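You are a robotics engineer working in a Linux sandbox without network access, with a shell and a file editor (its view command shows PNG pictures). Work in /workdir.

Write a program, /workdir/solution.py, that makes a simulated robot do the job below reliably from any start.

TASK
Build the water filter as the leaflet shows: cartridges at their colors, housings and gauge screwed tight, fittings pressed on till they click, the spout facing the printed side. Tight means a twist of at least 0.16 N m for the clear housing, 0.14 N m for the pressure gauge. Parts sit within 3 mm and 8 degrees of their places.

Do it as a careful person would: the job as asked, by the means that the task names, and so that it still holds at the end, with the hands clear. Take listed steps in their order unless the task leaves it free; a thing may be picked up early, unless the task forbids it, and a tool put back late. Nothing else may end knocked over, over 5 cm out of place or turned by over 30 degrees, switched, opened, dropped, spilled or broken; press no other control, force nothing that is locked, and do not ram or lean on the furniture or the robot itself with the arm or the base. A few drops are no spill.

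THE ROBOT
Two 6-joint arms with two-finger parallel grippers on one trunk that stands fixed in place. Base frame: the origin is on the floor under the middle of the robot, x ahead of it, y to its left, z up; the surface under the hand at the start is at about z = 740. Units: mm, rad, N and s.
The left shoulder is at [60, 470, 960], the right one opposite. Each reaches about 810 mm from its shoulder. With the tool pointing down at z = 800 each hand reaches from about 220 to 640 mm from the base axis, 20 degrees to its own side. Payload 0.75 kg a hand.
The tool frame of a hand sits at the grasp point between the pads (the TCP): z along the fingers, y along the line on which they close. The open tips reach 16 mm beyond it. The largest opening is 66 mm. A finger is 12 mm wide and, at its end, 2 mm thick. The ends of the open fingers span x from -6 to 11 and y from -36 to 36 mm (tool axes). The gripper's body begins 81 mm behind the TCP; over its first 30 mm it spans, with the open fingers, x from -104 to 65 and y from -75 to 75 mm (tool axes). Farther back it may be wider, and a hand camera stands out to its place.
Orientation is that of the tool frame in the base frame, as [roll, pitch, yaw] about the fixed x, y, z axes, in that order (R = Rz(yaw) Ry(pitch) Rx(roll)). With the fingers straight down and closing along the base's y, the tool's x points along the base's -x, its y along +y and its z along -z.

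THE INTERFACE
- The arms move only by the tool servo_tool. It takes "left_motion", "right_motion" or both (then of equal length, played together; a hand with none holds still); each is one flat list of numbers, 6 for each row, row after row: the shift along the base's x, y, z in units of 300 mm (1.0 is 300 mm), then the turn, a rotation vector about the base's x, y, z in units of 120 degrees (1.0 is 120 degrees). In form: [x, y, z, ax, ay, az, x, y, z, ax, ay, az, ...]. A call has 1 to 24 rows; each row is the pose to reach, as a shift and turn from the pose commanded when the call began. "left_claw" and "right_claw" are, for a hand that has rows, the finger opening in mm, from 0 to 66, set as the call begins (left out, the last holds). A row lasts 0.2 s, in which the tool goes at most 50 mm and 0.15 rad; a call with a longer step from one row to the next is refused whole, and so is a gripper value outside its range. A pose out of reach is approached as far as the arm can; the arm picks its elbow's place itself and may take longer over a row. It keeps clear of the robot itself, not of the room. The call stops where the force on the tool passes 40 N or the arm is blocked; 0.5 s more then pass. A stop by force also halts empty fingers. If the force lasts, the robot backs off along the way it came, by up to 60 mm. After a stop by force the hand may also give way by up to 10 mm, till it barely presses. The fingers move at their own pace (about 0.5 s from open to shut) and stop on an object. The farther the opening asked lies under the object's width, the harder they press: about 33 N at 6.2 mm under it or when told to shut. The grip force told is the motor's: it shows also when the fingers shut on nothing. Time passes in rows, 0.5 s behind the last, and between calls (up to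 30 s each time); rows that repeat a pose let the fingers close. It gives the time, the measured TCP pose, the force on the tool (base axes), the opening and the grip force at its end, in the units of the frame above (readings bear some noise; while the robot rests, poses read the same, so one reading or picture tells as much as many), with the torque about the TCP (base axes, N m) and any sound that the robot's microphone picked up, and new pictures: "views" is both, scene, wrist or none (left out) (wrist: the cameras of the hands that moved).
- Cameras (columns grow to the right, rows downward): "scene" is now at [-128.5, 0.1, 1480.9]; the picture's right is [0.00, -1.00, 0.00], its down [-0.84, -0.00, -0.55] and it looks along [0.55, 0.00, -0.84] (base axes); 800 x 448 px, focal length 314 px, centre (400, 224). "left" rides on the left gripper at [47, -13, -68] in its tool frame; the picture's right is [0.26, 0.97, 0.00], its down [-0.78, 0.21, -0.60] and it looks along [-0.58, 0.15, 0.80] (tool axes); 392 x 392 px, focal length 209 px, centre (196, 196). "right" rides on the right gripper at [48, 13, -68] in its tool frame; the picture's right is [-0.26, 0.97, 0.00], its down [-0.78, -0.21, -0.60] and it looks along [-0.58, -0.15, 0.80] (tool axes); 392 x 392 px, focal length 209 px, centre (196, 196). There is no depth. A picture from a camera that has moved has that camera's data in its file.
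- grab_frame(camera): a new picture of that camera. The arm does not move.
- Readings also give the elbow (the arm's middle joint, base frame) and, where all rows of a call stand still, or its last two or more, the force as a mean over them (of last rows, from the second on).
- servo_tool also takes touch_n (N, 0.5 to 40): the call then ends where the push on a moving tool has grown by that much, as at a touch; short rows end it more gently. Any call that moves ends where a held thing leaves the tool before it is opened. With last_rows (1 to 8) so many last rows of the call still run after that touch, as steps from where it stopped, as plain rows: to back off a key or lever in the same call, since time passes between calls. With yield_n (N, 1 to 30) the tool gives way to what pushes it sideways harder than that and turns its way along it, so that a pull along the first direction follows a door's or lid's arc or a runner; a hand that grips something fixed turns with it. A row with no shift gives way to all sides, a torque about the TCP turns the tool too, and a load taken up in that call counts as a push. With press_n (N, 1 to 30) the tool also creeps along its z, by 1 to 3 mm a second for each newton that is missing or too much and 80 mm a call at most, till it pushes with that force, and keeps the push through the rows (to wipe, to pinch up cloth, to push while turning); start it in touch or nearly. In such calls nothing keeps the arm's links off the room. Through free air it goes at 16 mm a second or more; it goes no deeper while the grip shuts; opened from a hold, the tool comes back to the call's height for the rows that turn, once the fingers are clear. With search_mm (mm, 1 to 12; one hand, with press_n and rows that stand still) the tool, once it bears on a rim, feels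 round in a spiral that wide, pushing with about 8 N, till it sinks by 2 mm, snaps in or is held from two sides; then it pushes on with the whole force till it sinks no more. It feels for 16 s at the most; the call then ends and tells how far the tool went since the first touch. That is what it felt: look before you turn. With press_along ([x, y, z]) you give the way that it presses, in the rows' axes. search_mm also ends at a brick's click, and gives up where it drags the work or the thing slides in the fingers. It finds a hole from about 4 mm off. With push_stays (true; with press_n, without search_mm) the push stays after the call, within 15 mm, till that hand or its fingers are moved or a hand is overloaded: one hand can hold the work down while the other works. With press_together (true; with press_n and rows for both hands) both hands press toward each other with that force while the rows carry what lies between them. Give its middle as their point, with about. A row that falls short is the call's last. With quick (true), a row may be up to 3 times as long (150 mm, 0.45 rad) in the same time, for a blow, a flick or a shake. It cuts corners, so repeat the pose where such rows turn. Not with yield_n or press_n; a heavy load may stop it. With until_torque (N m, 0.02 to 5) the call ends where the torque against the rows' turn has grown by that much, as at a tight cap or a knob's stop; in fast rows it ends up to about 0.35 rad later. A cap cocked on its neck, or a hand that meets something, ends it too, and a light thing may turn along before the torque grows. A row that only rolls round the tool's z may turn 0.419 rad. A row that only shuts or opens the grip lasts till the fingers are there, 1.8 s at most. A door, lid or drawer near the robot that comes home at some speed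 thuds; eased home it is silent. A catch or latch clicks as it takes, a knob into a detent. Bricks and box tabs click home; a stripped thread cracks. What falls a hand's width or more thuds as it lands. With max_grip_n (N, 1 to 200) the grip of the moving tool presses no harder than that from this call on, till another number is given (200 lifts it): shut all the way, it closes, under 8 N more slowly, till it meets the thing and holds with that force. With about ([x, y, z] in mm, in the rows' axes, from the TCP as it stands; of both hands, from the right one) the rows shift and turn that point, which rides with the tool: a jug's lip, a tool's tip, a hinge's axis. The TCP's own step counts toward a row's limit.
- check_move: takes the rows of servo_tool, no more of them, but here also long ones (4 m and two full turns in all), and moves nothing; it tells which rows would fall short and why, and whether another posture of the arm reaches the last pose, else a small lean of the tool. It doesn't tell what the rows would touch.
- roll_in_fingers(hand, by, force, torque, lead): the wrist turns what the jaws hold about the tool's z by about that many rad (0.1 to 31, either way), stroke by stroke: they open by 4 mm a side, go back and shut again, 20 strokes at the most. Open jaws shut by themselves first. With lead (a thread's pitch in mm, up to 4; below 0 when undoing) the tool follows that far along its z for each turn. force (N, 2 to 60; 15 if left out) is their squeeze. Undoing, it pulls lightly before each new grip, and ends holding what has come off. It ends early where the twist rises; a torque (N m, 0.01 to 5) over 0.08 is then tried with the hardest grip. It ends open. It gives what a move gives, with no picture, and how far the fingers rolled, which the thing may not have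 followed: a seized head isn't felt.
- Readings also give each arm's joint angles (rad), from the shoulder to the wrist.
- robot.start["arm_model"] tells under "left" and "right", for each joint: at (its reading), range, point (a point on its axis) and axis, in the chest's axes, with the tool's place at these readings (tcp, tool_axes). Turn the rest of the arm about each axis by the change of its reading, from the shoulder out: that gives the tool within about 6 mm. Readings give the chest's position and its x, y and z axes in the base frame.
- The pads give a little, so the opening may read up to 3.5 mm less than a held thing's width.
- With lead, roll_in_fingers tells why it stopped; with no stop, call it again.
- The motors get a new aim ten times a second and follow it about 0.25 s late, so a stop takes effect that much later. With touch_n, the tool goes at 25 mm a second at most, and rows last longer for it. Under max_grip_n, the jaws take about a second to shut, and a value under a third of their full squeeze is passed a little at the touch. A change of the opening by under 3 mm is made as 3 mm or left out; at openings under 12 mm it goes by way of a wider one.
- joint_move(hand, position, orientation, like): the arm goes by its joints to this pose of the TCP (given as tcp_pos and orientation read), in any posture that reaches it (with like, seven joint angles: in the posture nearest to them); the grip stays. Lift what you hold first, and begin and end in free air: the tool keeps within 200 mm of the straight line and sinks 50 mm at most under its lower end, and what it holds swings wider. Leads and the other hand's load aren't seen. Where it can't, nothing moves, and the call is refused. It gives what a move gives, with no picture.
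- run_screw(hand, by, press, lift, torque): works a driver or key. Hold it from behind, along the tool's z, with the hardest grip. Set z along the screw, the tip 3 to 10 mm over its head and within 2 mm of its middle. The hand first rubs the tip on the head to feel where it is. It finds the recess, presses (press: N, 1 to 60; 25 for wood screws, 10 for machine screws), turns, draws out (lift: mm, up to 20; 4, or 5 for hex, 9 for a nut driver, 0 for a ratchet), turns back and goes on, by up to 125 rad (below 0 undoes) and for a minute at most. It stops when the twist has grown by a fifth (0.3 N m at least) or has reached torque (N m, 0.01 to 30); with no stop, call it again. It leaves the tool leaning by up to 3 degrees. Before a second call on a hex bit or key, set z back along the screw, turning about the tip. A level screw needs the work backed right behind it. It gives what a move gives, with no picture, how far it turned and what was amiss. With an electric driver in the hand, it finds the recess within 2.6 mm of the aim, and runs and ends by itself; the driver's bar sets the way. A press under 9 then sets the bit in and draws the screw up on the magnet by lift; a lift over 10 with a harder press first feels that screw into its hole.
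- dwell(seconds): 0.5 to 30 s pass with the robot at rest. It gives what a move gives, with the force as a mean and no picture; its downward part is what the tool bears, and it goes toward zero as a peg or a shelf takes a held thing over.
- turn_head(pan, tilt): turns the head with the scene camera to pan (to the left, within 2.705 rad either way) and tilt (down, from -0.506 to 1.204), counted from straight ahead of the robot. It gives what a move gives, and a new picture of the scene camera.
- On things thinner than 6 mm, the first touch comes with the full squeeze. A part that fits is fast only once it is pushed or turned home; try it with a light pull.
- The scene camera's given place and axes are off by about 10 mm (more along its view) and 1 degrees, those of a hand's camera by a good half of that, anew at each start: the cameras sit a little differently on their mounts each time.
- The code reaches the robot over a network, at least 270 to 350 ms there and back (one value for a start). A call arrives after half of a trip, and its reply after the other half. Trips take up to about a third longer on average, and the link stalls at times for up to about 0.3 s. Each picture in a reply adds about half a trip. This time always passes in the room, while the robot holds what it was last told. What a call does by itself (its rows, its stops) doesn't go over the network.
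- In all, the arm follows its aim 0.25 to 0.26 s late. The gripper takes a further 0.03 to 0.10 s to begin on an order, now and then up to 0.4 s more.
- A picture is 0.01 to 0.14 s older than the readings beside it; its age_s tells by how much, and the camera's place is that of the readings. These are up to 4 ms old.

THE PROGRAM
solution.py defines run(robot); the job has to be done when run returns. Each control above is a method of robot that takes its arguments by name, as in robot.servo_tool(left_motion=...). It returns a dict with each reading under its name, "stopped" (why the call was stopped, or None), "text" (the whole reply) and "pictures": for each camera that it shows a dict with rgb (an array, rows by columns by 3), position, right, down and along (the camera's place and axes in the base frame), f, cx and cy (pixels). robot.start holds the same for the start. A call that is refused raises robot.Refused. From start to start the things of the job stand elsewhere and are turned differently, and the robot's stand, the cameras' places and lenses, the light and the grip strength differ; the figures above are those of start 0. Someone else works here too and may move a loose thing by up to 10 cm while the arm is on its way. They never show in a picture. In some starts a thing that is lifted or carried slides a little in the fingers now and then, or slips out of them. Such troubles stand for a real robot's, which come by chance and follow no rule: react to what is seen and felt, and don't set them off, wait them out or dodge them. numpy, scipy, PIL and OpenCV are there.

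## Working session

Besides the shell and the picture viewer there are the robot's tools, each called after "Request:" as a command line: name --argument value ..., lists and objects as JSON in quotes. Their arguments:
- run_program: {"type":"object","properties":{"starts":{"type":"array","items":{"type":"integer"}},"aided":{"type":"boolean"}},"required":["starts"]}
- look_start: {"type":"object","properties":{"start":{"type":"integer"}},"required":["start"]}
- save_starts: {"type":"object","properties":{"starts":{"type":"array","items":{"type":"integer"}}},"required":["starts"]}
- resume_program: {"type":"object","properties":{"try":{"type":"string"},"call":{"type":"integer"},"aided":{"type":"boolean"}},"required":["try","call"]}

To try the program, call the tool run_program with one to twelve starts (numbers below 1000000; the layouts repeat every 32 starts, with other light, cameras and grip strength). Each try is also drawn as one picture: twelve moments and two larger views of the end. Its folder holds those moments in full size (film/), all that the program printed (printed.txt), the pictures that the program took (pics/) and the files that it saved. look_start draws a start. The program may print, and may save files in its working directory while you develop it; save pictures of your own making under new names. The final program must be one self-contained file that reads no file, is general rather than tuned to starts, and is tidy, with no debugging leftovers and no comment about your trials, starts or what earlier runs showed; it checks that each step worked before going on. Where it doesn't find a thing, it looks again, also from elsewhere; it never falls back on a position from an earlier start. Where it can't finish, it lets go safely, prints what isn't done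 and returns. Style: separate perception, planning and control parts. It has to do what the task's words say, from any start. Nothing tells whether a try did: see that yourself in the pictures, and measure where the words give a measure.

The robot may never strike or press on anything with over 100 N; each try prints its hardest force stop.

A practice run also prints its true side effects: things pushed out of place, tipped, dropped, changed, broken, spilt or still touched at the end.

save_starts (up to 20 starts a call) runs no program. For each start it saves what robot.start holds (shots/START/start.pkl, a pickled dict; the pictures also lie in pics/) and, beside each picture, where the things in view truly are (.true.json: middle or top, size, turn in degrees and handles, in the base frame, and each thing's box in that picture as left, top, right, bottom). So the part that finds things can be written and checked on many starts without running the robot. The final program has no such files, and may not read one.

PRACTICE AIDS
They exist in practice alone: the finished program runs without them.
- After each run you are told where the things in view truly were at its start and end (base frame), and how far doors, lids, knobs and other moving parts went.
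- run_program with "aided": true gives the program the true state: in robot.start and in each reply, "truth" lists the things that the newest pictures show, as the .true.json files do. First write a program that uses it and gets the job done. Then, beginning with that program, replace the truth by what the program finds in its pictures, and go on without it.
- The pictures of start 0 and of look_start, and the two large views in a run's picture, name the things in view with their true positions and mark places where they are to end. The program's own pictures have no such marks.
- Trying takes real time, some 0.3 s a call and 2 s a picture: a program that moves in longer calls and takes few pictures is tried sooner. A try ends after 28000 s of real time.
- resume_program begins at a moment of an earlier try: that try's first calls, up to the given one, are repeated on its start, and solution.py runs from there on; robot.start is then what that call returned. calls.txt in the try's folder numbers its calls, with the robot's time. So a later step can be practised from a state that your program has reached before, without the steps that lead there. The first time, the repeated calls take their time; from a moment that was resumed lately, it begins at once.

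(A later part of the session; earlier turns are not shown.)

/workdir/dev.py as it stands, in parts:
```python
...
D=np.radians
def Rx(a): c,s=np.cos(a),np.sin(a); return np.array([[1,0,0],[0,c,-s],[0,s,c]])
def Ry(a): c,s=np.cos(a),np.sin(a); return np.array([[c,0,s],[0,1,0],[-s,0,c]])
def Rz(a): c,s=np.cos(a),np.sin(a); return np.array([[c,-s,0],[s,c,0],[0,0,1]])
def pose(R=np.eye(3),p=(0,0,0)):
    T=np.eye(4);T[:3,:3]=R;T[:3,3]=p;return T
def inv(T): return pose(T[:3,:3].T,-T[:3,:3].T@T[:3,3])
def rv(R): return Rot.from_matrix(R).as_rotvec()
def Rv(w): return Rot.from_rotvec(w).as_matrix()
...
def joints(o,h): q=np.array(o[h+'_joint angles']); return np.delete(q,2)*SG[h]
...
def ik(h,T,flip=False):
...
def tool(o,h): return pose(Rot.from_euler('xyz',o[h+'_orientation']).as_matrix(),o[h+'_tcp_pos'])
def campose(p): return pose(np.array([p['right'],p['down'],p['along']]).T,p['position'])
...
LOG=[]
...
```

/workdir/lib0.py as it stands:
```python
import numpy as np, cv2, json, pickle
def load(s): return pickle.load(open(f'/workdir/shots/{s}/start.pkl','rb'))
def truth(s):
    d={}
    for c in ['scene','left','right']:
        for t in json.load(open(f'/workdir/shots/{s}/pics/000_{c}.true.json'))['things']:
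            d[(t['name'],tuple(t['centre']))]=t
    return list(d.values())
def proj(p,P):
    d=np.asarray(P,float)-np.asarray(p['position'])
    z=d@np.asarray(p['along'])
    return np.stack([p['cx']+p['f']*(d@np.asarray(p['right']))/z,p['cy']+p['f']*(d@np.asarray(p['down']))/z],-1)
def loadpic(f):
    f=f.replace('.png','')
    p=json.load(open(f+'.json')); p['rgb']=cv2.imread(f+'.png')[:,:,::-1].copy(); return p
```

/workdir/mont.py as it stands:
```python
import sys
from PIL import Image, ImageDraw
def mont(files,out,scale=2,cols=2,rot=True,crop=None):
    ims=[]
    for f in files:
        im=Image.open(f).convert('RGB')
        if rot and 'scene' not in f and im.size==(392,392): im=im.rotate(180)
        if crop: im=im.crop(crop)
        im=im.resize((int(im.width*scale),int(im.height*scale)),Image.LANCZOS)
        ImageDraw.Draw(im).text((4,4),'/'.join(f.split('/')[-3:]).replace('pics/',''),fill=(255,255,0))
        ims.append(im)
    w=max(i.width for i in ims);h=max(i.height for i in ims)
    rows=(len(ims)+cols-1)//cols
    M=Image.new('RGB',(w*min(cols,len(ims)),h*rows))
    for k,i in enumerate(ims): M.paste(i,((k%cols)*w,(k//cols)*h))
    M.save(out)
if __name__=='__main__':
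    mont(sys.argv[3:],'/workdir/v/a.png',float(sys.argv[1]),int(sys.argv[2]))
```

Request:
run_program --starts '[0,7]' --aided true

```text
start 0: the program ran to its end; ended at 285 s after 81 calls; force stops 0; side effects: none; picture: runs/005_start0/film.png
truly, at the start (base frame, mm): filter base middle [432.0, 57.0, 775.0], turned -90.0 degrees; rubber seal middle [306.0, 459.0, 744.0], turned -147.0 degrees; white cartridge middle [601.0, 367.0, 785.0], turned 104.0 degrees; blue centering cap middle [289.0, 189.0, 748.0], turned -48.0 degrees; rubber seal middle [408.0, 413.0, 744.0], turned 44.0 degrees; black cartridge middle [635.0, 476.0, 785.0], turned 85.0 degrees; blue centering cap middle [351.0, 335.0, 748.0], turned -115.0 degrees; rubber seal middle [271.0, 365.0, 744.0], turned 120.0 degrees; orange cartridge middle [609.0, 170.0, 785.0], turned -153.0 degrees; blue centering cap middle [513.0, 328.0, 748.0], turned 21.0 degrees; inlet elbow middle [235.0, 102.0, 749.0], turned -106.0 degrees; red port cap middle [288.0, 48.0, 749.0], turned -126.0 degrees; green flow knob middle [309.0, -224.0, 751.0], turned -172.0 degrees; pressure gauge middle [396.0, -260.0, 756.0], turned 146.0 degrees; clear housing middle [599.0, -63.0, 768.0], turned 103.0 degrees; clear housing middle [666.0, -195.0, 768.0], turned -10.0 degrees
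truly, at the end (base frame, mm): filter base middle [432.0, 57.0, 775.0], turned -90.0 degrees; rubber seal middle [306.0, 459.0, 744.0], turned -147.0 degrees; white cartridge middle [601.0, 367.0, 785.0], turned 104.0 degrees; blue centering cap middle [289.0, 189.0, 748.0], turned -48.0 degrees; rubber seal middle [408.0, 413.0, 744.0], turned 44.0 degrees; black cartridge middle [635.0, 476.0, 785.0], turned 85.0 degrees; blue centering cap middle [351.0, 335.0, 748.0], turned -115.0 degrees; rubber seal middle [271.0, 365.0, 744.0], turned 120.0 degrees; orange cartridge middle [609.0, 170.0, 785.0], turned -153.0 degrees; blue centering cap middle [513.0, 328.0, 748.0], turned 21.0 degrees; inlet elbow middle [235.0, 102.0, 749.0], turned -106.0 degrees; red port cap middle [288.0, 48.0, 749.0], turned -126.0 degrees; green flow knob middle [309.0, -224.0, 751.0], turned -172.0 degrees; pressure gauge middle [396.0, -260.0, 756.0], turned 146.0 degrees; clear housing middle [599.0, -63.0, 768.0], turned 103.0 degrees; clear housing middle [666.0, -195.0, 768.0], turned -10.0 degrees
] w 66.0 0.1 None 227.0
 right cmd [363.18  69.08 909.5 ] d [-0.68 -3.38 -5.7 ] dR [0.02 1.08 0.59] F [4.0, 6.9, 1.9] M [-0.23, 0.21, -0.05] w 66.0 0.0 None 230.6
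 right cmd [403.31  91.5  875.85] d [-0.21 -4.6  -0.55] dR [-0.06  0.14  0.65] F [-6.4, -15.6, 1.4] M [0.06, 0.06, 0.0] w 66.0 0.0 None 233.5
 right cmd [313.5   55.35 954.01] d [  1.8   -2.65 -16.01] dR [-1.67  0.49  0.07] F [5.9, 19.2, -1.8] M [-0.3, -0.01, -0.15] w 66.0 0.1 None 236.0
 right cmd [334.37  32.04 876.15] d [-3.27 -2.54  1.35] dR [-0.77 -0.71  0.61] F [-7.2, -17.7, -0.7] M [0.16, -0.07, 0.1] w 66.0 0.1 None 239.6
 right cmd [344.85 -50.33 936.33] d [-1.35 -1.07 -9.73] dR [-0.93  1.14  0.44] F [6.7, 13.4, -2.5] M [-0.35, 0.08, -0.06] w 66.0 0.0 None 243.7
 right cmd [414.93 -58.23 876.89] d [-2.83 -3.27  1.71] dR [0.2  1.09 0.55] F [-12.1, -11.8, -0.7] M [0.17, -0.28, 0.0] w 66.0 0.1 None 246.2
 right cmd [460.94 -42.38 898.85] d [-4.44 -2.22  0.15] dR [0.31 1.43 0.23] F [-16.6, -17.8, -1.9] M [0.27, -0.14, 0.04] w 66.0 0.1 None 248.2
 right cmd [338.56  55.39 919.14] d [ -0.26  -2.99 -18.64] dR [-1.64  1.48  0.48] F [8.5, 18.4, -1.7] M [-0.25, 0.18, -0.14] w 66.0 0.0 None 250.9
 right cmd [449.69  -8.1  899.27] d [-1.39 -1.4   2.73] dR [-0.81  1.78  0.03] F [4.4, 4.9, 4.3] M [-0.12, -0.03, -0.04] w 66.0 0.1 None 255.5
 right cmd [428.84 -33.15 891.74] d [ -1.54  -4.85 -18.04] dR [-0.87  2.35  0.62] F [14.3, 16.7, -1.8] M [-0.19, 0.25, -0.05] w 66.0 0.1 None 259.8
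 right cmd [383.65 -37.69 895.7 ] d [-2.75 -2.81  1.8 ] dR [-0.71  1.81  0.13] F [-14.6, -15.6, -1.9] M [0.18, -0.17, -0.13] w 66.0 0.1 None 263.7
 right cmd [386.34 -23.91 904.64] d [ -1.14  -3.69 -14.94] dR [-1.13  2.46  0.76] F [11.7, 12.3, -2.4] M [-0.17, 0.28, 0.03] w 66.0 0.1 None 266.9
 right cmd [343.31  18.26 896.79] d [-1.61 -5.26  0.51] dR [0.36 0.34 0.28] F [-6.8, -13.9, -0.4] M [0.1, 0.0, 0.01] w 66.0 0.1 None 269.9
 right cmd [420.48  16.62 873.25] d [-2.88 -4.02  0.55] dR [ 0.51  0.56 -0.31] F [-17.8, -20.7, -2.0] M [0.16, -0.24, -0.08] w 66.0 0.1 None 272.4
 right cmd [441.17  31.58 891.57] d [ -3.87  -2.98 -23.47] dR [-1.97  3.08  0.73] F [18.3, 20.0, -0.8] M [-0.29, 0.17, 0.11] w 66.0 0.1 None 275.9
 right cmd [376.02  17.52 884.2 ] d [ -1.72  -4.82 -19.6 ] dR [-1.94  2.57  0.38] F [15.6, 19.4, -1.9] M [0.15, -0.02, -0.01] w 66.0 0.0 None 277.9
 right cmd [396.09   8.46 905.27] d [ -2.49  -5.76 -23.87] dR [-1.95  2.7   0.33] F [2.4, 3.8, -6.0] M [0.16, 0.04, 0.01] w 66.0 0.1 None 280.6
156.3834171295166

start 7: the program ran to its end; ended at 309 s after 86 calls; force stops 0; side effects: none; picture: runs/005_start7/film.png
truly, at the start (base frame, mm): filter base middle [405.0, 0.0, 775.0], turned -90.0 degrees; rubber seal middle [210.0, -20.0, 744.0], turned -129.0 degrees; white cartridge middle [536.0, 408.0, 785.0], turned -148.0 degrees; blue centering cap middle [279.0, 168.0, 748.0], turned -92.0 degrees; rubber seal middle [531.0, 56.0, 744.0], turned -39.0 degrees; black cartridge middle [395.0, 480.0, 785.0], turned 50.0 degrees; blue centering cap middle [249.0, 53.0, 748.0], turned -30.0 degrees; rubber seal middle [426.0, 308.0, 744.0], turned 46.0 degrees; orange cartridge middle [444.0, 224.0, 785.0], turned -64.0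 degrees; blue centering cap middle [362.0, 215.0, 748.0], turned 117.0 degrees; inlet elbow middle [261.0, -419.0, 749.0], turned 130.0 degrees; red port cap middle [271.0, -88.0, 749.0], turned -156.0 degrees; green flow knob middle [237.0, -156.0, 751.0], turned -91.0 degrees; pressure gauge middle [379.0, -280.0, 756.0], turned 125.0 degrees; clear housing middle [477.0, -238.0, 768.0], turned 79.0 degrees; clear housing middle [603.0, -324.0, 768.0], turned -46.0 degrees
truly, at the end (base frame, mm): filter base middle [405.0, 0.0, 775.0], turned -90.0 degrees; rubber seal middle [210.0, -20.0, 744.0], turned -129.0 degrees; white cartridge middle [536.0, 408.0, 785.0], turned -148.0 degrees; blue centering cap middle [279.0, 168.0, 748.0], turned -92.0 degrees; rubber seal middle [531.0, 56.0, 744.0], turned -39.0 degrees; black cartridge middle [395.0, 480.0, 785.0], turned 50.0 degrees; blue centering cap middle [249.0, 53.0, 748.0], turned -30.0 degrees; rubber seal middle [426.0, 308.0, 744.0], turned 46.0 degrees; orange cartridge middle [444.0, 224.0, 785.0], turned -64.0 degrees; blue centering cap middle [362.0, 215.0, 748.0], turned 117.0 degrees; inlet elbow middle [261.0, -419.0, 749.0], turned 130.0 degrees; red port cap middle [271.0, -88.0, 749.0], turned -156.0 degrees; green flow knob middle [237.0, -156.0, 751.0], turned -91.0 degrees; pressure gauge middle [379.0, -280.0, 756.0], turned 125.0 degrees; clear housing middle [477.0, -238.0, 768.0], turned 79.0 degrees; clear housing middle [603.0, -324.0, 768.0], turned -46.0 degrees
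 None 210.9
 right cmd [432.69 -49.65 893.89] d [-1.79 -2.05 -1.09] dR [-1.28  1.52  0.02] F [-10.3, -9.2, 0.4] M [-0.05, -0.13, -0.05] w 65.9 0.1 None 217.8
 right cmd [248.88  16.67 887.61] d [ -1.28  -4.07 -19.21] dR [-2.59  0.02  0.69] F [4.0, 26.3, -3.6] M [-0.06, 0.17, -0.06] w 65.9 0.0 None 225.9
 right cmd [469.26 -55.44 888.39] d [ -4.36  -3.56 -13.19] dR [-1.09  2.67  0.19] F [8.7, 6.9, -1.8] M [-0.26, 0.18, 0.15] w 65.9 0.1 None 232.9
 right cmd [347.19 -58.13 967.74] d [ -1.09  -1.57 -11.94] dR [-0.96  1.9   0.4 ] F [11.0, 12.6, 0.1] M [-0.23, 0.3, 0.04] w 65.9 0.1 None 236.2
 right cmd [355.35  32.4  926.72] d [-1.65 -3.7  -1.82] dR [-1.74 -0.26 -0.38] F [-3.9, -7.4, 0.8] M [-0.21, 0.09, 0.05] w 65.9 0.0 None 241.6
 right cmd [333.99 -80.55 871.28] d [ -3.49  -3.75 -10.58] dR [-1.    1.99  0.45] F [7.3, 9.2, -5.3] M [-0.03, -0.13, -0.03] w 65.9 0.0 None 248.9
 right cmd [302.04  27.74 940.13] d [-2.14 -3.94 -0.33] dR [-0.43 -0.21  0.73] F [-3.4, -19.9, -2.1] M [0.3, 0.13, 0.22] w 65.9 0.1 None 254.1
 right cmd [380.07  -4.4  876.38] d [ -4.07  -4.4  -18.78] dR [-1.18  1.48  0.2 ] F [11.9, 16.7, -3.2] M [-0.34, 0.11, 0.02] w 65.9 0.0 None 257.7
 right cmd [418.5  -47.68 959.05] d [-2.3  -2.12 -1.05] dR [-1.2   1.76  0.18] F [-4.0, -4.0, 0.2] M [-0.14, 0.03, 0.02] w 65.9 0.1 None 262.1
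 right cmd [340.78   9.18 973.33] d [-0.58 -2.08 -5.63] dR [-1.24 -0.37  0.34] F [3.5, 7.7, 3.0] M [-0.27, 0.26, -0.04] w 65.9 0.0 None 269.6
 right cmd [356.48 -51.26 903.62] d [ -3.78  -3.84 -15.82] dR [-1.18  0.74  0.06] F [11.2, 17.1, -0.7] M [-0.21, 0.07, 0.01] w 65.9 0.0 None 272.6
 right cmd [277.43   8.19 896.56] d [-3.23 -4.19 -0.06] dR [-0.48 -0.52  0.5 ] F [-1.8, -9.2, 0.4] M [0.0, -0.04, 0.06] w 65.9 0.2 None 275.4
 right cmd [356.81 -37.59 885.83] d [ -4.01  -4.41 -17.63] dR [-1.45  1.98  0.2 ] F [8.8, 11.9, -2.9] M [-0.21, 0.05, 0.05] w 65.9 0.1 None 279.6
 right cmd [426.49  -4.12 904.22] d [-2.99 -2.88 -2.12] dR [-1.52  1.55  0.3 ] F [-23.0, -22.0, -3.7] M [0.13, -0.33, -0.15] w 65.9 0.0 None 283.4
 right cmd [325.31  29.93 909.77] d [ -1.81  -3.83 -19.87] dR [-3.25  0.53  0.01] F [8.7, 16.4, -2.6] M [0.23, -0.01, -0.01] w 65.9 0.1 None 291.9
 right cmd [507.22 -75.89 892.  ] d [-2.92 -1.61 -1.6 ] dR [-0.49  1.71  0.39] F [-21.6, -14.1, -2.0] M [0.03, -0.32, -0.11] w 65.9 0.1 None 299.4
 right cmd [323.45 -25.65 953.27] d [ -0.35  -1.95 -16.07] dR [-2.    0.06  0.08] F [10.6, 18.8, 0.8] M [0.02, 0.13, -0.01] w 65.9 0.2 None 305.0
167.7476556301117
```

```bash
cd /workdir; ls runs; tail -n 12 runs/*_start7/printed.txt
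```

```text
002_start1
004_start0
005_start0
005_start7
 right cmd [302.04  27.74 940.13] d [-2.14 -3.94 -0.33] dR [-0.43 -0.21  0.73] F [-3.4, -19.9, -2.1] M [0.3, 0.13, 0.22] w 65.9 0.1 None 254.1
 right cmd [380.07  -4.4  876.38] d [ -4.07  -4.4  -18.78] dR [-1.18  1.48  0.2 ] F [11.9, 16.7, -3.2] M [-0.34, 0.11, 0.02] w 65.9 0.0 None 257.7
 right cmd [418.5  -47.68 959.05] d [-2.3  -2.12 -1.05] dR [-1.2   1.76  0.18] F [-4.0, -4.0, 0.2] M [-0.14, 0.03, 0.02] w 65.9 0.1 None 262.1
 right cmd [340.78   9.18 973.33] d [-0.58 -2.08 -5.63] dR [-1.24 -0.37  0.34] F [3.5, 7.7, 3.0] M [-0.27, 0.26, -0.04] w 65.9 0.0 None 269.6
 right cmd [356.48 -51.26 903.62] d [ -3.78  -3.84 -15.82] dR [-1.18  0.74  0.06] F [11.2, 17.1, -0.7] M [-0.21, 0.07, 0.01] w 65.9 0.0 None 272.6
 right cmd [277.43   8.19 896.56] d [-3.23 -4.19 -0.06] dR [-0.48 -0.52  0.5 ] F [-1.8, -9.2, 0.4] M [0.0, -0.04, 0.06] w 65.9 0.2 None 275.4
 right cmd [356.81 -37.59 885.83] d [ -4.01  -4.41 -17.63] dR [-1.45  1.98  0.2 ] F [8.8, 11.9, -2.9] M [-0.21, 0.05, 0.05] w 65.9 0.1 None 279.6
 right cmd [426.49  -4.12 904.22] d [-2.99 -2.88 -2.12] dR [-1.52  1.55  0.3 ] F [-23.0, -22.0, -3.7] M [0.13, -0.33, -0.15] w 65.9 0.0 None 283.4
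 right cmd [325.31  29.93 909.77] d [ -1.81  -3.83 -19.87] dR [-3.25  0.53  0.01] F [8.7, 16.4, -2.6] M [0.23, -0.01, -0.01] w 65.9 0.1 None 291.9
 right cmd [507.22 -75.89 892.  ] d [-2.92 -1.61 -1.6 ] dR [-0.49  1.71  0.39] F [-21.6, -14.1, -2.0] M [0.03, -0.32, -0.11] w 65.9 0.1 None 299.4
 right cmd [323.45 -25.65 953.27] d [ -0.35  -1.95 -16.07] dR [-2.    0.06  0.08] F [10.6, 18.8, 0.8] M [0.02, 0.13, -0.01] w 65.9 0.2 None 305.0
167.7476556301117
```

```bash
cd /workdir
python3 - <<'E'
from dev import *
import matplotlib
E
python3 - <<'E'
from dev import *
for run in ['005_start0']:
    L=pickle.load(open(f'runs/{run}/log.pkl','rb'))
    prev={}
    for k,l in enumerate(L):
        h=l['h'];a=joints(l['o'],h);c=ik(h,l['cmd'])
        if h in prev and l['tag']=='base' and (k<16 or k>68): print(h[0],'dq',np.degrees(c-prev[h]).round(0),'err',np.degrees(a-c),'a',np.degrees(a[1:3]).round(0))
        prev[h]=c
E
```

```text
l dq [-69.  53. -20.  42. -29. -99.] err [-0.2  -0.67  1.31  0.3  -0.1  -0.02] a [36. 81.]
l dq [ 36.  -7.   9. -72. -19. 150.] err [ 0.32  2.18 -0.36 -0.73  1.45  0.55] a [32. 88.]
l dq [-16. -22.  25.  47.  -9. -70.] err [ 0.58  1.11 -0.35 -1.75  0.09  2.37] a [  9. 113.]
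l dq [ 11.  28. -53. -31.  54. 119.] err [-0.02  0.82 -1.5  -0.34  2.14 -0.26] a [37. 58.]
l dq [ -0. -18.  49. -35. -59. -24.] err [ 0.42  1.82 -0.64 -0.1   1.97  0.75] a [ 20. 109.]
l dq [ -23.   -4.   -3.   77.   14. -136.] err [ 0.21  1.06  0.86 -0.51 -0.65  0.58] a [ 15. 107.]
l dq [ -2.   7.  -6.   2. -15.  -6.] err [ 0.07 -1.18  1.21 -0.62  0.04  0.82] a [ 20. 102.]
l dq [  5.   4. -16. -15.  24.   0.] err [-0.3  -0.91  1.32  0.29 -0.62  0.06] a [24. 87.]
l dq [  2.  10. -11.  -5.  -4.  12.] err [-0.12 -1.    1.89 -0.06 -0.49 -0.1 ] a [34. 76.]
l dq [ 21.  -9.   7. -25.  17.  79.] err [ 0.33  1.98 -0.18 -0.83  0.49  0.56] a [28. 80.]
l dq [-21.   4.  -5.  14.  -2. -48.] err [ 0.33 -0.83  1.56 -0.83 -0.54  0.97] a [29. 78.]
l dq [   5.    8.  -25.  -12.   23. -119.] err [-0.54  0.41 -0.72  1.32  1.16 -0.36] a [38. 50.]
l dq [ 11.   0.   5. -10.  -3.  89.] err [ 0.16  0.77 -1.65 -0.15  2.17 -0.56] a [40. 62.]
r dq [ -2.  13. -28.  -1.  23.  -1.] err [-0.25 -0.37  0.71  1.39  0.54 -0.78] a [43. 55.]
r dq [ 20. -12.  22. -20. -28.  56.] err [-0.49  1.7  -0.09  1.65  0.11 -1.83] a [34. 76.]
r dq [ -18.   24.  -47.   23.   45. -132.] err [-0.21  3.12 -6.47  0.7   5.1   0.33] a [59. 23.]
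r dq [  3. -19.  38. -11. -28. 100.] err [-0.73  1.65  0.3   1.77  0.11 -1.84] a [39. 69.]
r dq [ -5.   3.  -5.  25.  17. -93.] err [-0.31  0.52 -1.17  0.62  2.47  0.07] a [40. 62.]
r dq [  5. -15.  28.  -9. -42.  54.] err [-0.84  1.8  -0.59  2.86  1.59 -2.94] a [27. 90.]
r dq [ 12.   9. -18. -22.  22.  69.] err [-0.31 -1.15  2.02  0.6  -1.04 -0.58] a [33. 75.]
r dq [-12.  23. -41.  19.  28. -35.] err [-0.22 -2.11  4.17  0.74 -1.93 -0.33] a [55. 37.]
r dq [ -3. -11.  22.  11. -27. -73.] err [-0.36  3.13 -1.93  0.98  2.58 -0.53] a [49. 53.]
r dq [ 5. -3.  4. -7. 10.  7.] err [-0.51  2.63 -1.2   1.02  1.86 -0.83] a [45. 58.]
r dq [ 0. -2. -1. -7.  0. 40.] err [-0.59  2.22  0.24  1.31  0.7  -1.1 ] a [43. 58.]Traceback (most recent call last):
  File "<stdin>", line 2, in <module>
ModuleNotFoundError: No module named 'matplotlib'
```

```bash
cd /workdir; python3 - <<'E'
from lib0 import *
out=[]
for h in ['left','right']:
    acc=np.zeros((392,392))
    for s in range(32):
        g=load(s)['pictures'][h]['rgb'].astype(float)
        r=g[...,0]-g[...,2]
        acc+=(g.max(2)<55)&(r<14)
    out.append(cv2.resize((acc/32*255).astype(np.uint8)[::-1,::-1],None,fx=2,fy=2))
cv2.imwrite('v/a.png',np.hstack(out))
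E
python3 mont.py 1 4 $(ls runs/005_start0/pics/*_left.png | sed -n '2p;5p;9p;14p') $(ls runs/005_start0/pics/*_right.png | sed -n '3p;5p;9p;14p') && cp v/a.png v/b.png
python3 - <<'E'
from lib0 import *
out=[]
for h in ['left','right']:
    acc=np.zeros((392,392))
    for s in range(32):
        g=load(s)['pictures'][h]['rgb'].astype(float)
        r=g[...,0]-g[...,2]
        acc+=(g.max(2)<55)&(r<14)
    out.append(cv2.resize((acc/32*255).astype(np.uint8)[::-1,::-1],None,fx=1.5,fy=1.5))
cv2.imwrite('v/a.png',np.hstack(out))
E
```

```text
(no output)
```

View /workdir/v/a.png

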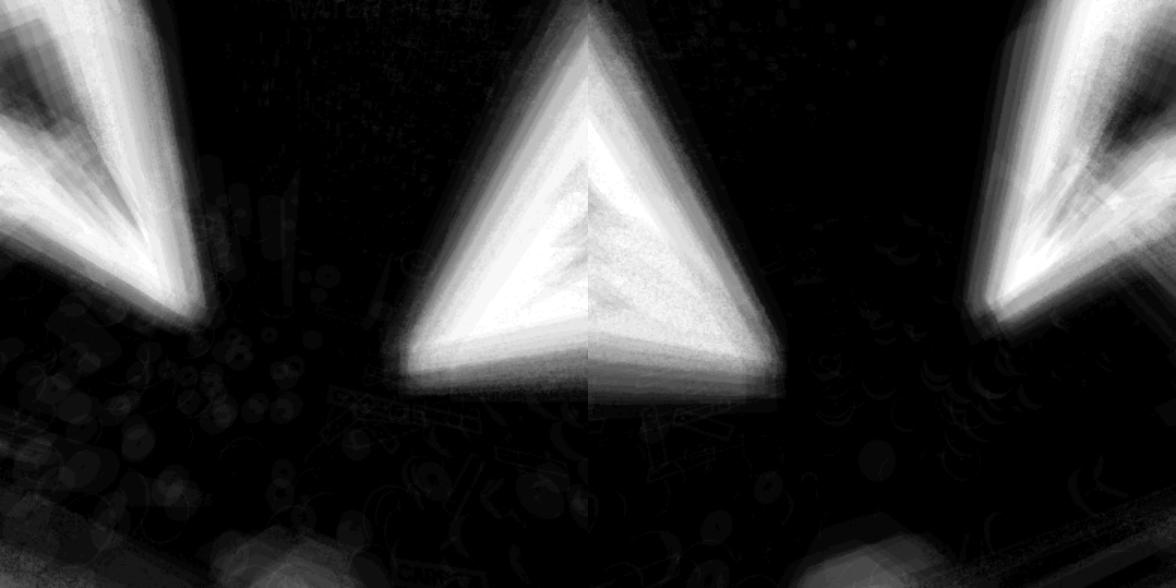

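View /workdir/v/b.png

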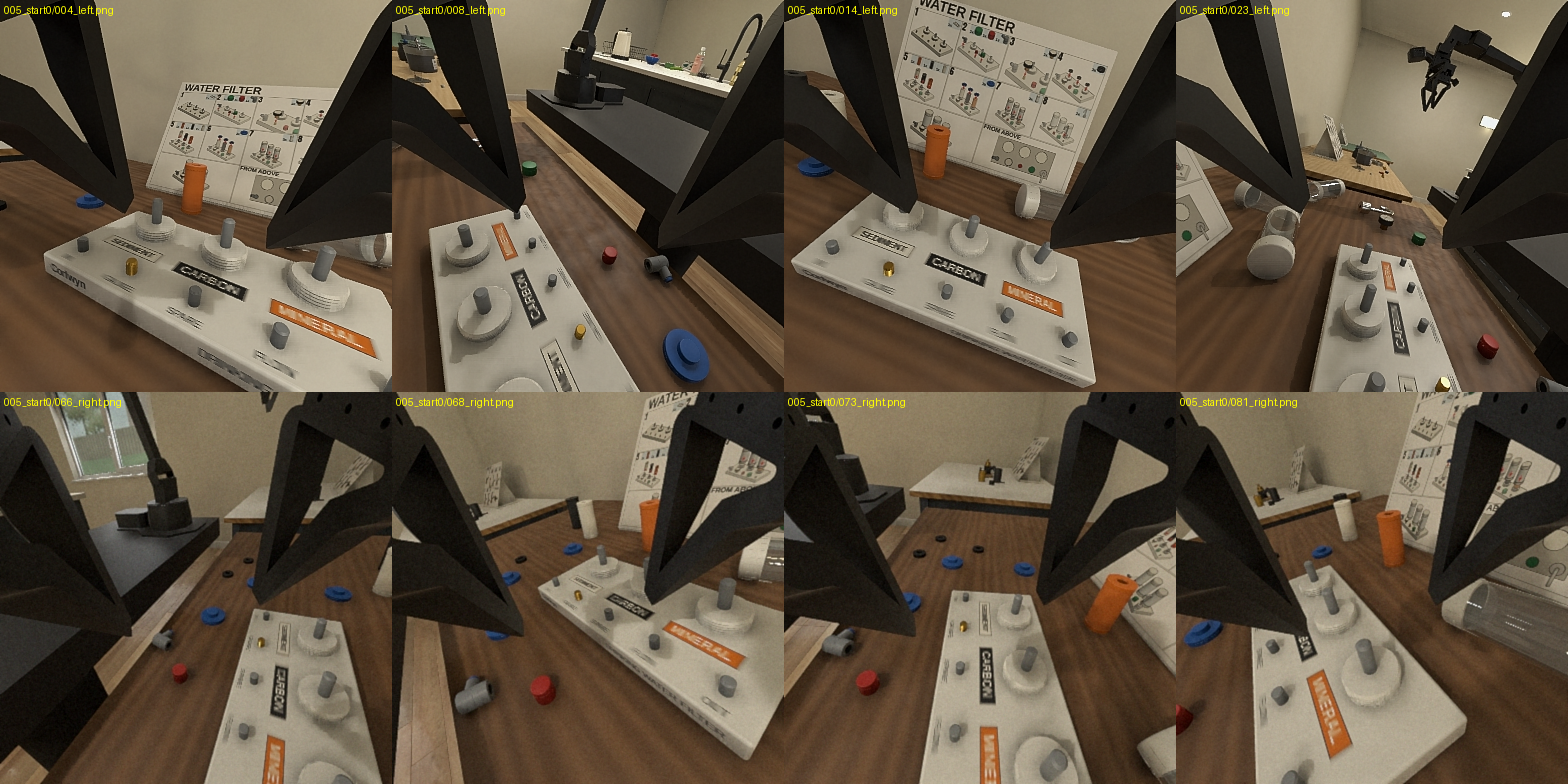

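```bash
cd /workdir; cat > fit.py <<'E'
import numpy as np, cv2
from scipy.spatial import ConvexHull
from dev import pose,inv,Rv,rv,Rx,Ry,Rz,D
COL=dict(white=(200,196,184),grey=(105,108,110),black=(30,30,30),orange=(205,100,35),brass=(170,125,30),wood=(115,78,52),
         blue=(30,75,150),red=(160,30,28),green=(30,115,55),finger=(28,27,26),dark=(45,40,35))
class Solid:
    def __init__(s,V,col,edge=True):
        s.V=np.asarray(V,float); s.col=col; s.edge=edge
        s.eq=np.unique(ConvexHull(s.V,qhull_options='QJ').equations.round(4),axis=0) if False else np.unique(ConvexHull(s.V).equations.round(5),axis=0)
def cyl(x,y,z0,z1,r,col,r1=None,n=36,edge=True):
    a=np.arange(n)*2*np.pi/n; k=2/(1+np.cos(np.pi/n)); r1=r if r1 is None else r1
    return Solid([(x+k*q*np.cos(t),y+k*q*np.sin(t),z) for z,q in((z0,r),(z1,r1)) for t in a],col,edge)
def box(x0,x1,y0,y1,z0,z1,col,edge=True): return Solid([(x,y,z) for x in(x0,x1) for y in(y0,y1) for z in(z0,z1)],col,edge)
def project(pic,X): return X[...,:2]/X[...,2:]*pic['f']+[pic['cx']-.5,pic['cy']-.5]
def rays(pic,uv): return np.concatenate([(uv-[pic['cx']-.5,pic['cy']-.5])/pic['f'],np.ones(uv.shape[:-1]+(1,))],-1)
def xf(T,P): return P@T[:3,:3].T+T[:3,3]
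def first_hit(scene,d):
    "scene: list of (solid, T cam<-obj)"
    best=np.full(len(d),np.inf); who=np.full(len(d),-1)
    for k,(s,T) in enumerate(scene):
        X=xf(T,s.V)
        if X[:,2].max()<1: continue
        idx=np.arange(len(d))
        if X[:,2].min()>1:
            u=X[:,:2]/X[:,2:]; idx=np.nonzero(((d[:,:2]>=u.min(0))&(d[:,:2]<=u.max(0))).all(1))[0]
            if not len(idx): continue
        n=s.eq[:,:3]@T[:3,:3].T; c=s.eq[:,3]-n@T[:3,3]
        den=d[idx]@n.T; den[np.abs(den)<1e-12]=1e-12; t=-c/den
        t0=np.where(den<0,t,0).max(1); t1=np.where(den>0,t,np.inf).min(1)
        ok=(t0<t1)&(t0<best[idx]); best[idx[ok]]=t0[ok]; who[idx[ok]]=k
    return who,best
def outline(pic,solids,T,others=(),gap=3.,back='wood'):
    scene=[(s,T) for s in solids]+list(others); out=[]
    for k,s in enumerate(solids):
        if not s.edge: continue
        X=xf(T,s.V)
        if X[:,2].max()<10: continue
        idx=np.arange(len(X)); W=np.eye(len(X))
        if X[:,2].min()<10:
            f,b=idx[X[:,2]>=10],idx[X[:,2]<10]; i,j=np.repeat(f,len(b)),np.tile(b,len(f)); t=((X[i,2]-10)/(X[i,2]-X[j,2]))[:,None]
            W=np.vstack([W[f],W[i]*(1-t)+W[j]*t]); X=W@X
        uv=project(pic,X); h=cv2.convexHull(uv.astype(np.float32),returnPoints=False)[:,0]
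        if len(h)<3: continue
        h2=np.roll(h,-1); e=uv[h2]-uv[h]; L=np.linalg.norm(e,axis=1); cum=np.concatenate([[0],np.cumsum(L)])
        at=np.arange(gap/2,cum[-1],gap); i=np.searchsorted(cum,at,'right')-1; t=(at-cum[i])/L[i]
        p=uv[h[i]]+e[i]*t[:,None]; n=np.stack([e[i,1],-e[i,0]],1)/L[i,None]
        t=(t/X[h2[i],2]/((1-t)/X[h[i],2]+t/X[h2[i],2]))[:,None]
        w=W[h[i]]*(1-t)+W[h2[i]]*t
        ok=((p>3)&(p<np.array(pic['rgb'].shape[1::-1])-4)).all(1)
        out.append((np.full(ok.sum(),k),w[ok]@s.V,p[ok],n[ok],list(w[ok])))
    if not out: return None
    k,P,p,n=[np.concatenate([o[i] for o in out]) for i in range(4)]; w=sum([o[4] for o in out],[])
    wi=first_hit(scene,rays(pic,p-n*.7))[0]; wo=first_hit(scene,rays(pic,p+n*.7))[0]
    wf=np.concatenate([first_hit(scene,rays(pic,p+n*3))[0][None],first_hit(scene,rays(pic,p-n*2))[0][None]])
    names=np.array([s.col for s,_ in scene]+[back]); cols=np.array([COL.get(c,(0,0,0)) for c in names],float)
    con=cols[wo]-cols[wi]; nc=np.linalg.norm(con,axis=1)
    ok=(wi==k)&(nc>40)&(names[wo]!='mask')&(names[wf[0]]==names[wo])&(names[wf[1]]!='mask')
    return dict(k=k[ok],P=P[ok],uv=p[ok],n=n[ok],con=con[ok]/nc[ok,None],size=nc[ok],w=[x for x,o in zip(w,ok) if o],bg=names[wo][ok])
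def smooth(pic):
    if 'sm' not in pic: pic['sm']=cv2.GaussianBlur(pic['rgb'].astype(np.float32),(0,0),.6)
    return pic['sm']
def profiles(pic,o,L):
    s=np.arange(-L-1,L+1.01,.5); t=np.stack([-o['n'][:,1],o['n'][:,0]],1); im=smooth(pic); v=0
    for a in(-1,0,1):
        g=(o['uv'][:,None]+o['n'][:,None]*s[None,:,None]+a*t[:,None]).astype(np.float32)
        v=v+cv2.remap(im,g[...,0],g[...,1],cv2.INTER_LINEAR,borderMode=cv2.BORDER_REPLICATE)/3
    G=v[:,2:]-v[:,:-2]; g=np.einsum('nsc,nc->ns',G,o['con'])
    off=np.sqrt(np.maximum((G**2).sum(2)-g**2,0))
    return s[1:-1],g,np.maximum(g-.5*off,0)/o['size'][:,None]
def measure(pic,o,L):
    s,g,q=profiles(pic,o,L)
    peak=(g[:,1:-1]>=g[:,2:])&(g[:,1:-1]>g[:,:-2])
    sc=np.where(peak,np.minimum(q[:,1:-1],.3)*np.exp(-.5*(s[1:-1]/(.8*L))**2),0)
    j=sc.argmax(1)+1; i=np.arange(len(j)); a,b,c=g[i,j-1],g[i,j],g[i,j+1]
    d=s[j]+.25*(a-c)/np.minimum(a-2*b+c,-1e-6)*(sc[i,j-1]>0)
    return d,np.clip((q[i,j]*(sc[i,j-1]>0)-.03)/.1,0,1)
def jac(pic,T,o):
    X=xf(T,o['P']); n=o['n']; gX=pic['f']/X[:,2:]*np.concatenate([n,-(n*X[:,:2]).sum(1,keepdims=True)/X[:,2:]],1)
    g=gX@T[:3,:3]; return np.concatenate([g,np.cross(o['P'],g)],1)
def step(x): return pose(Rv(x[3:]),x[:3])
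def diff(A,B): E=inv(A)@B; return np.concatenate([E[:3,3],rv(E[:3,:3])])
def fit(pic,solids,T0,sig,others=(),Ls=(16,10,6,4,3,2.5),T=None,back='wood'):
    T=T0 if T is None else T; Pi=np.diag(1/np.asarray(sig,float)**2) if np.ndim(sig)==1 else sig
    for L in Ls:
        o=outline(pic,solids,T,others,back=back)
        if o is None or len(o['k'])<8: return None
        d,w0=measure(pic,o,L); J=jac(pic,T,o); x=np.zeros(6); e0=diff(T0,T)
        for c in np.geomspace(L,max(L/5,.6),6):
            r=d-J@x; w=w0/(1+(r/c)**2)**2/max(c,1)**2
            H=J.T@(J*w[:,None])+Pi; x=np.linalg.solve(H,J.T@(w*d)-Pi@e0)
        T=T@step(x)
    r=d-J@x; good=(np.abs(r)<1)&(w0>.2)
    return dict(T=T,H=H,score=good.mean(),n=int(good.sum()),rms=np.sqrt((r[good]**2).mean()) if good.any() else 9,o=o,d=d,good=good)
def shift_search(pic,solids,T,R=45,others=(),back='wood'):
    o=outline(pic,solids,T,others,back=back); im=cv2.GaussianBlur(smooth(pic),(0,0),2.)
    gx=cv2.Sobel(im,cv2.CV_32F,1,0)/8; gy=cv2.Sobel(im,cv2.CV_32F,0,1)/8; best=(-1,None)
    X=xf(T,o['P']); wk=1/np.sqrt(np.bincount(o['k'])[o['k']])
    for a in np.arange(-R,R+1,3)/pic['f']:
        Rs=np.array([Rx(a)@Ry(b) for b in np.arange(-R,R+1,3)/pic['f']]); uv=project(pic,X@Rs.transpose(0,2,1)).astype(np.float32)
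        G=cv2.remap(gx,uv[...,0],uv[...,1],1)*o['n'][:,:1]+cv2.remap(gy,uv[...,0],uv[...,1],1)*o['n'][:,1:]
        sc=(np.clip((G*o['con']).sum(2)/o['size'],-.02,.08)*wk).sum(1); i=sc.argmax()
        if sc[i]>best[0]: best=(sc[i],Rs[i])
    return pose(best[1])@T
def draw(pic,fits,z=2,rot=True):
    im=cv2.resize(pic['rgb'][:,:,::-1],None,fx=z,fy=z,interpolation=cv2.INTER_CUBIC)
    for f in fits:
        if f is None: continue
        for p,g in zip(f['o']['uv'],f['good']): cv2.circle(im,tuple(int(round(v)) for v in (p+.5)*z-.5),1,(0,255,0) if g else (0,0,255),-1)
    return im[::-1,::-1].copy() if rot else im
def sheet(ims,cols,out='/workdir/v/a.png'):
    ims=list(ims)
    while len(ims)%cols: ims.append(np.zeros_like(ims[0]))
    cv2.imwrite(out,np.vstack([np.hstack(ims[i:i+cols]) for i in range(0,len(ims),cols)]))
E
cat > ba.py <<'E'
from dev import *
from fit import *
import sys
def base_model(p):
    S=[box(-150,150,-p['W'],p['W'],0,p['H'],'white')]
    for i in(-1,0,1):
        S+=[cyl(i*p['px'],p['py'],p['H'],p['bz'],p['br'],'white'),cyl(i*p['px'],p['py'],p['bz'],p['pz'],p['pr'],'grey')]
    for i in range(5): S.append(cyl((i-2)*p['qx'],p['qy'],p['H'],p['qz'] if i!=1 else p['gz'],p['qr'] if i!=1 else p['gr'],'grey' if i!=1 else 'brass'))
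    for i,c in((0,'black'),(1,'orange')): S.append(box(i*p['lx']-p['lw']+p['l0'],i*p['lx']+p['lw']+p['l0'],p['ly']-p['lh'],p['ly']+p['lh'],p['H'],p['H']+p['lz'],c))
    return S
P0=dict(W=68,H=22,px=88,py=32,bz=37,br=23,pz=70,pr=6,qx=62,qy=-41,qz=36,gz=36,qr=5,gr=5,lx=88,lw=35,ly=-13,lh=9,l0=0,lz=.1)
FM=[(Solid([(x,s*y,z) for x,y,z in[(-9,29,20),(14,29,20),(14,40,20),(-9,40,20),(-40,29,-50),(30,29,-50),(35,75,-50),(-40,75,-50)]],'mask')) for s in(-1,1)]
if __name__=='__main__':
    views=[]
    for run,c in(('005_start0',(432,57)),('005_start7',(405,0))):
        B=pose(Rz(D(-90)),[*c,740])
        for l in pickle.load(open(f'runs/{run}/log.pkl','rb')):
            if l['tag']!='base': continue
            h=l['h'];pic=l['o']['pictures'][h]; C=campose(pic); C[:3,:3]=Rv(rv(C[:3,:3]))
            oth=[(s,inv(C)@tool(l['o'],h)) for s in FM]
            S=base_model(P0); T0=inv(C)@B; T=shift_search(pic,S,T0,others=oth)
            f=fit(pic,S,T,[30,30,30,.15,.15,.15],oth,Ls=(16,12,10,8,6,4,3,3))
            views.append(dict(run=run,h=h,pic=pic,oth=oth,T=f['T'],f=f,B=B,l=l))
    print(np.array([v['f']['score'] for v in views]))
    sheet([draw(v['pic'],[v['f']],1) for v in views[::12]],4)
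    pickle.dump(views,open('views.pkl','wb'))
E
time python3 ba.py
```

```text
[0.7  0.61 0.66 0.76 0.59 0.73 0.75 0.74 0.74 0.73 0.75 0.82 0.71 0.71 0.7  0.73 0.68 0.71 0.7  0.75 0.61 0.64 0.75 0.76 0.73 0.64 0.62 0.62 0.65 0.77 0.76
 0.75 0.68 0.7  0.6  0.74 0.63 0.68 0.63 0.71 0.74 0.65 0.62 0.67 0.62 0.71 0.76 0.69 0.7  0.63 0.57 0.86 0.64 0.64 0.67 0.58 0.55 0.69 0.69 0.58 0.64 0.64
 0.68 0.65 0.6  0.63 0.64 0.7  0.59 0.67 0.63 0.57 0.69 0.48 0.72 0.74 0.69 0.6  0.63 0.65 0.65 0.65 0.67 0.63 0.6  0.55 0.61 0.75 0.74 0.71 0.65 0.62 0.77
 0.7  0.82 0.74 0.66 0.67 0.66 0.72 0.65 0.63 0.66 0.71 0.56 0.7  0.72 0.75 0.67 0.67 0.66 0.62 0.74 0.67 0.69 0.71 0.63 0.68 0.65 0.58 0.71 0.62 0.69 0.7
 0.68 0.68 0.68 0.61 0.65 0.62 0.65 0.72 0.55 0.62 0.54 0.64 0.69 0.7  0.67 0.55 0.63 0.7  0.74 0.68]
real	0m16.924s
user	0m15.880s
sys	0m1.170s
```

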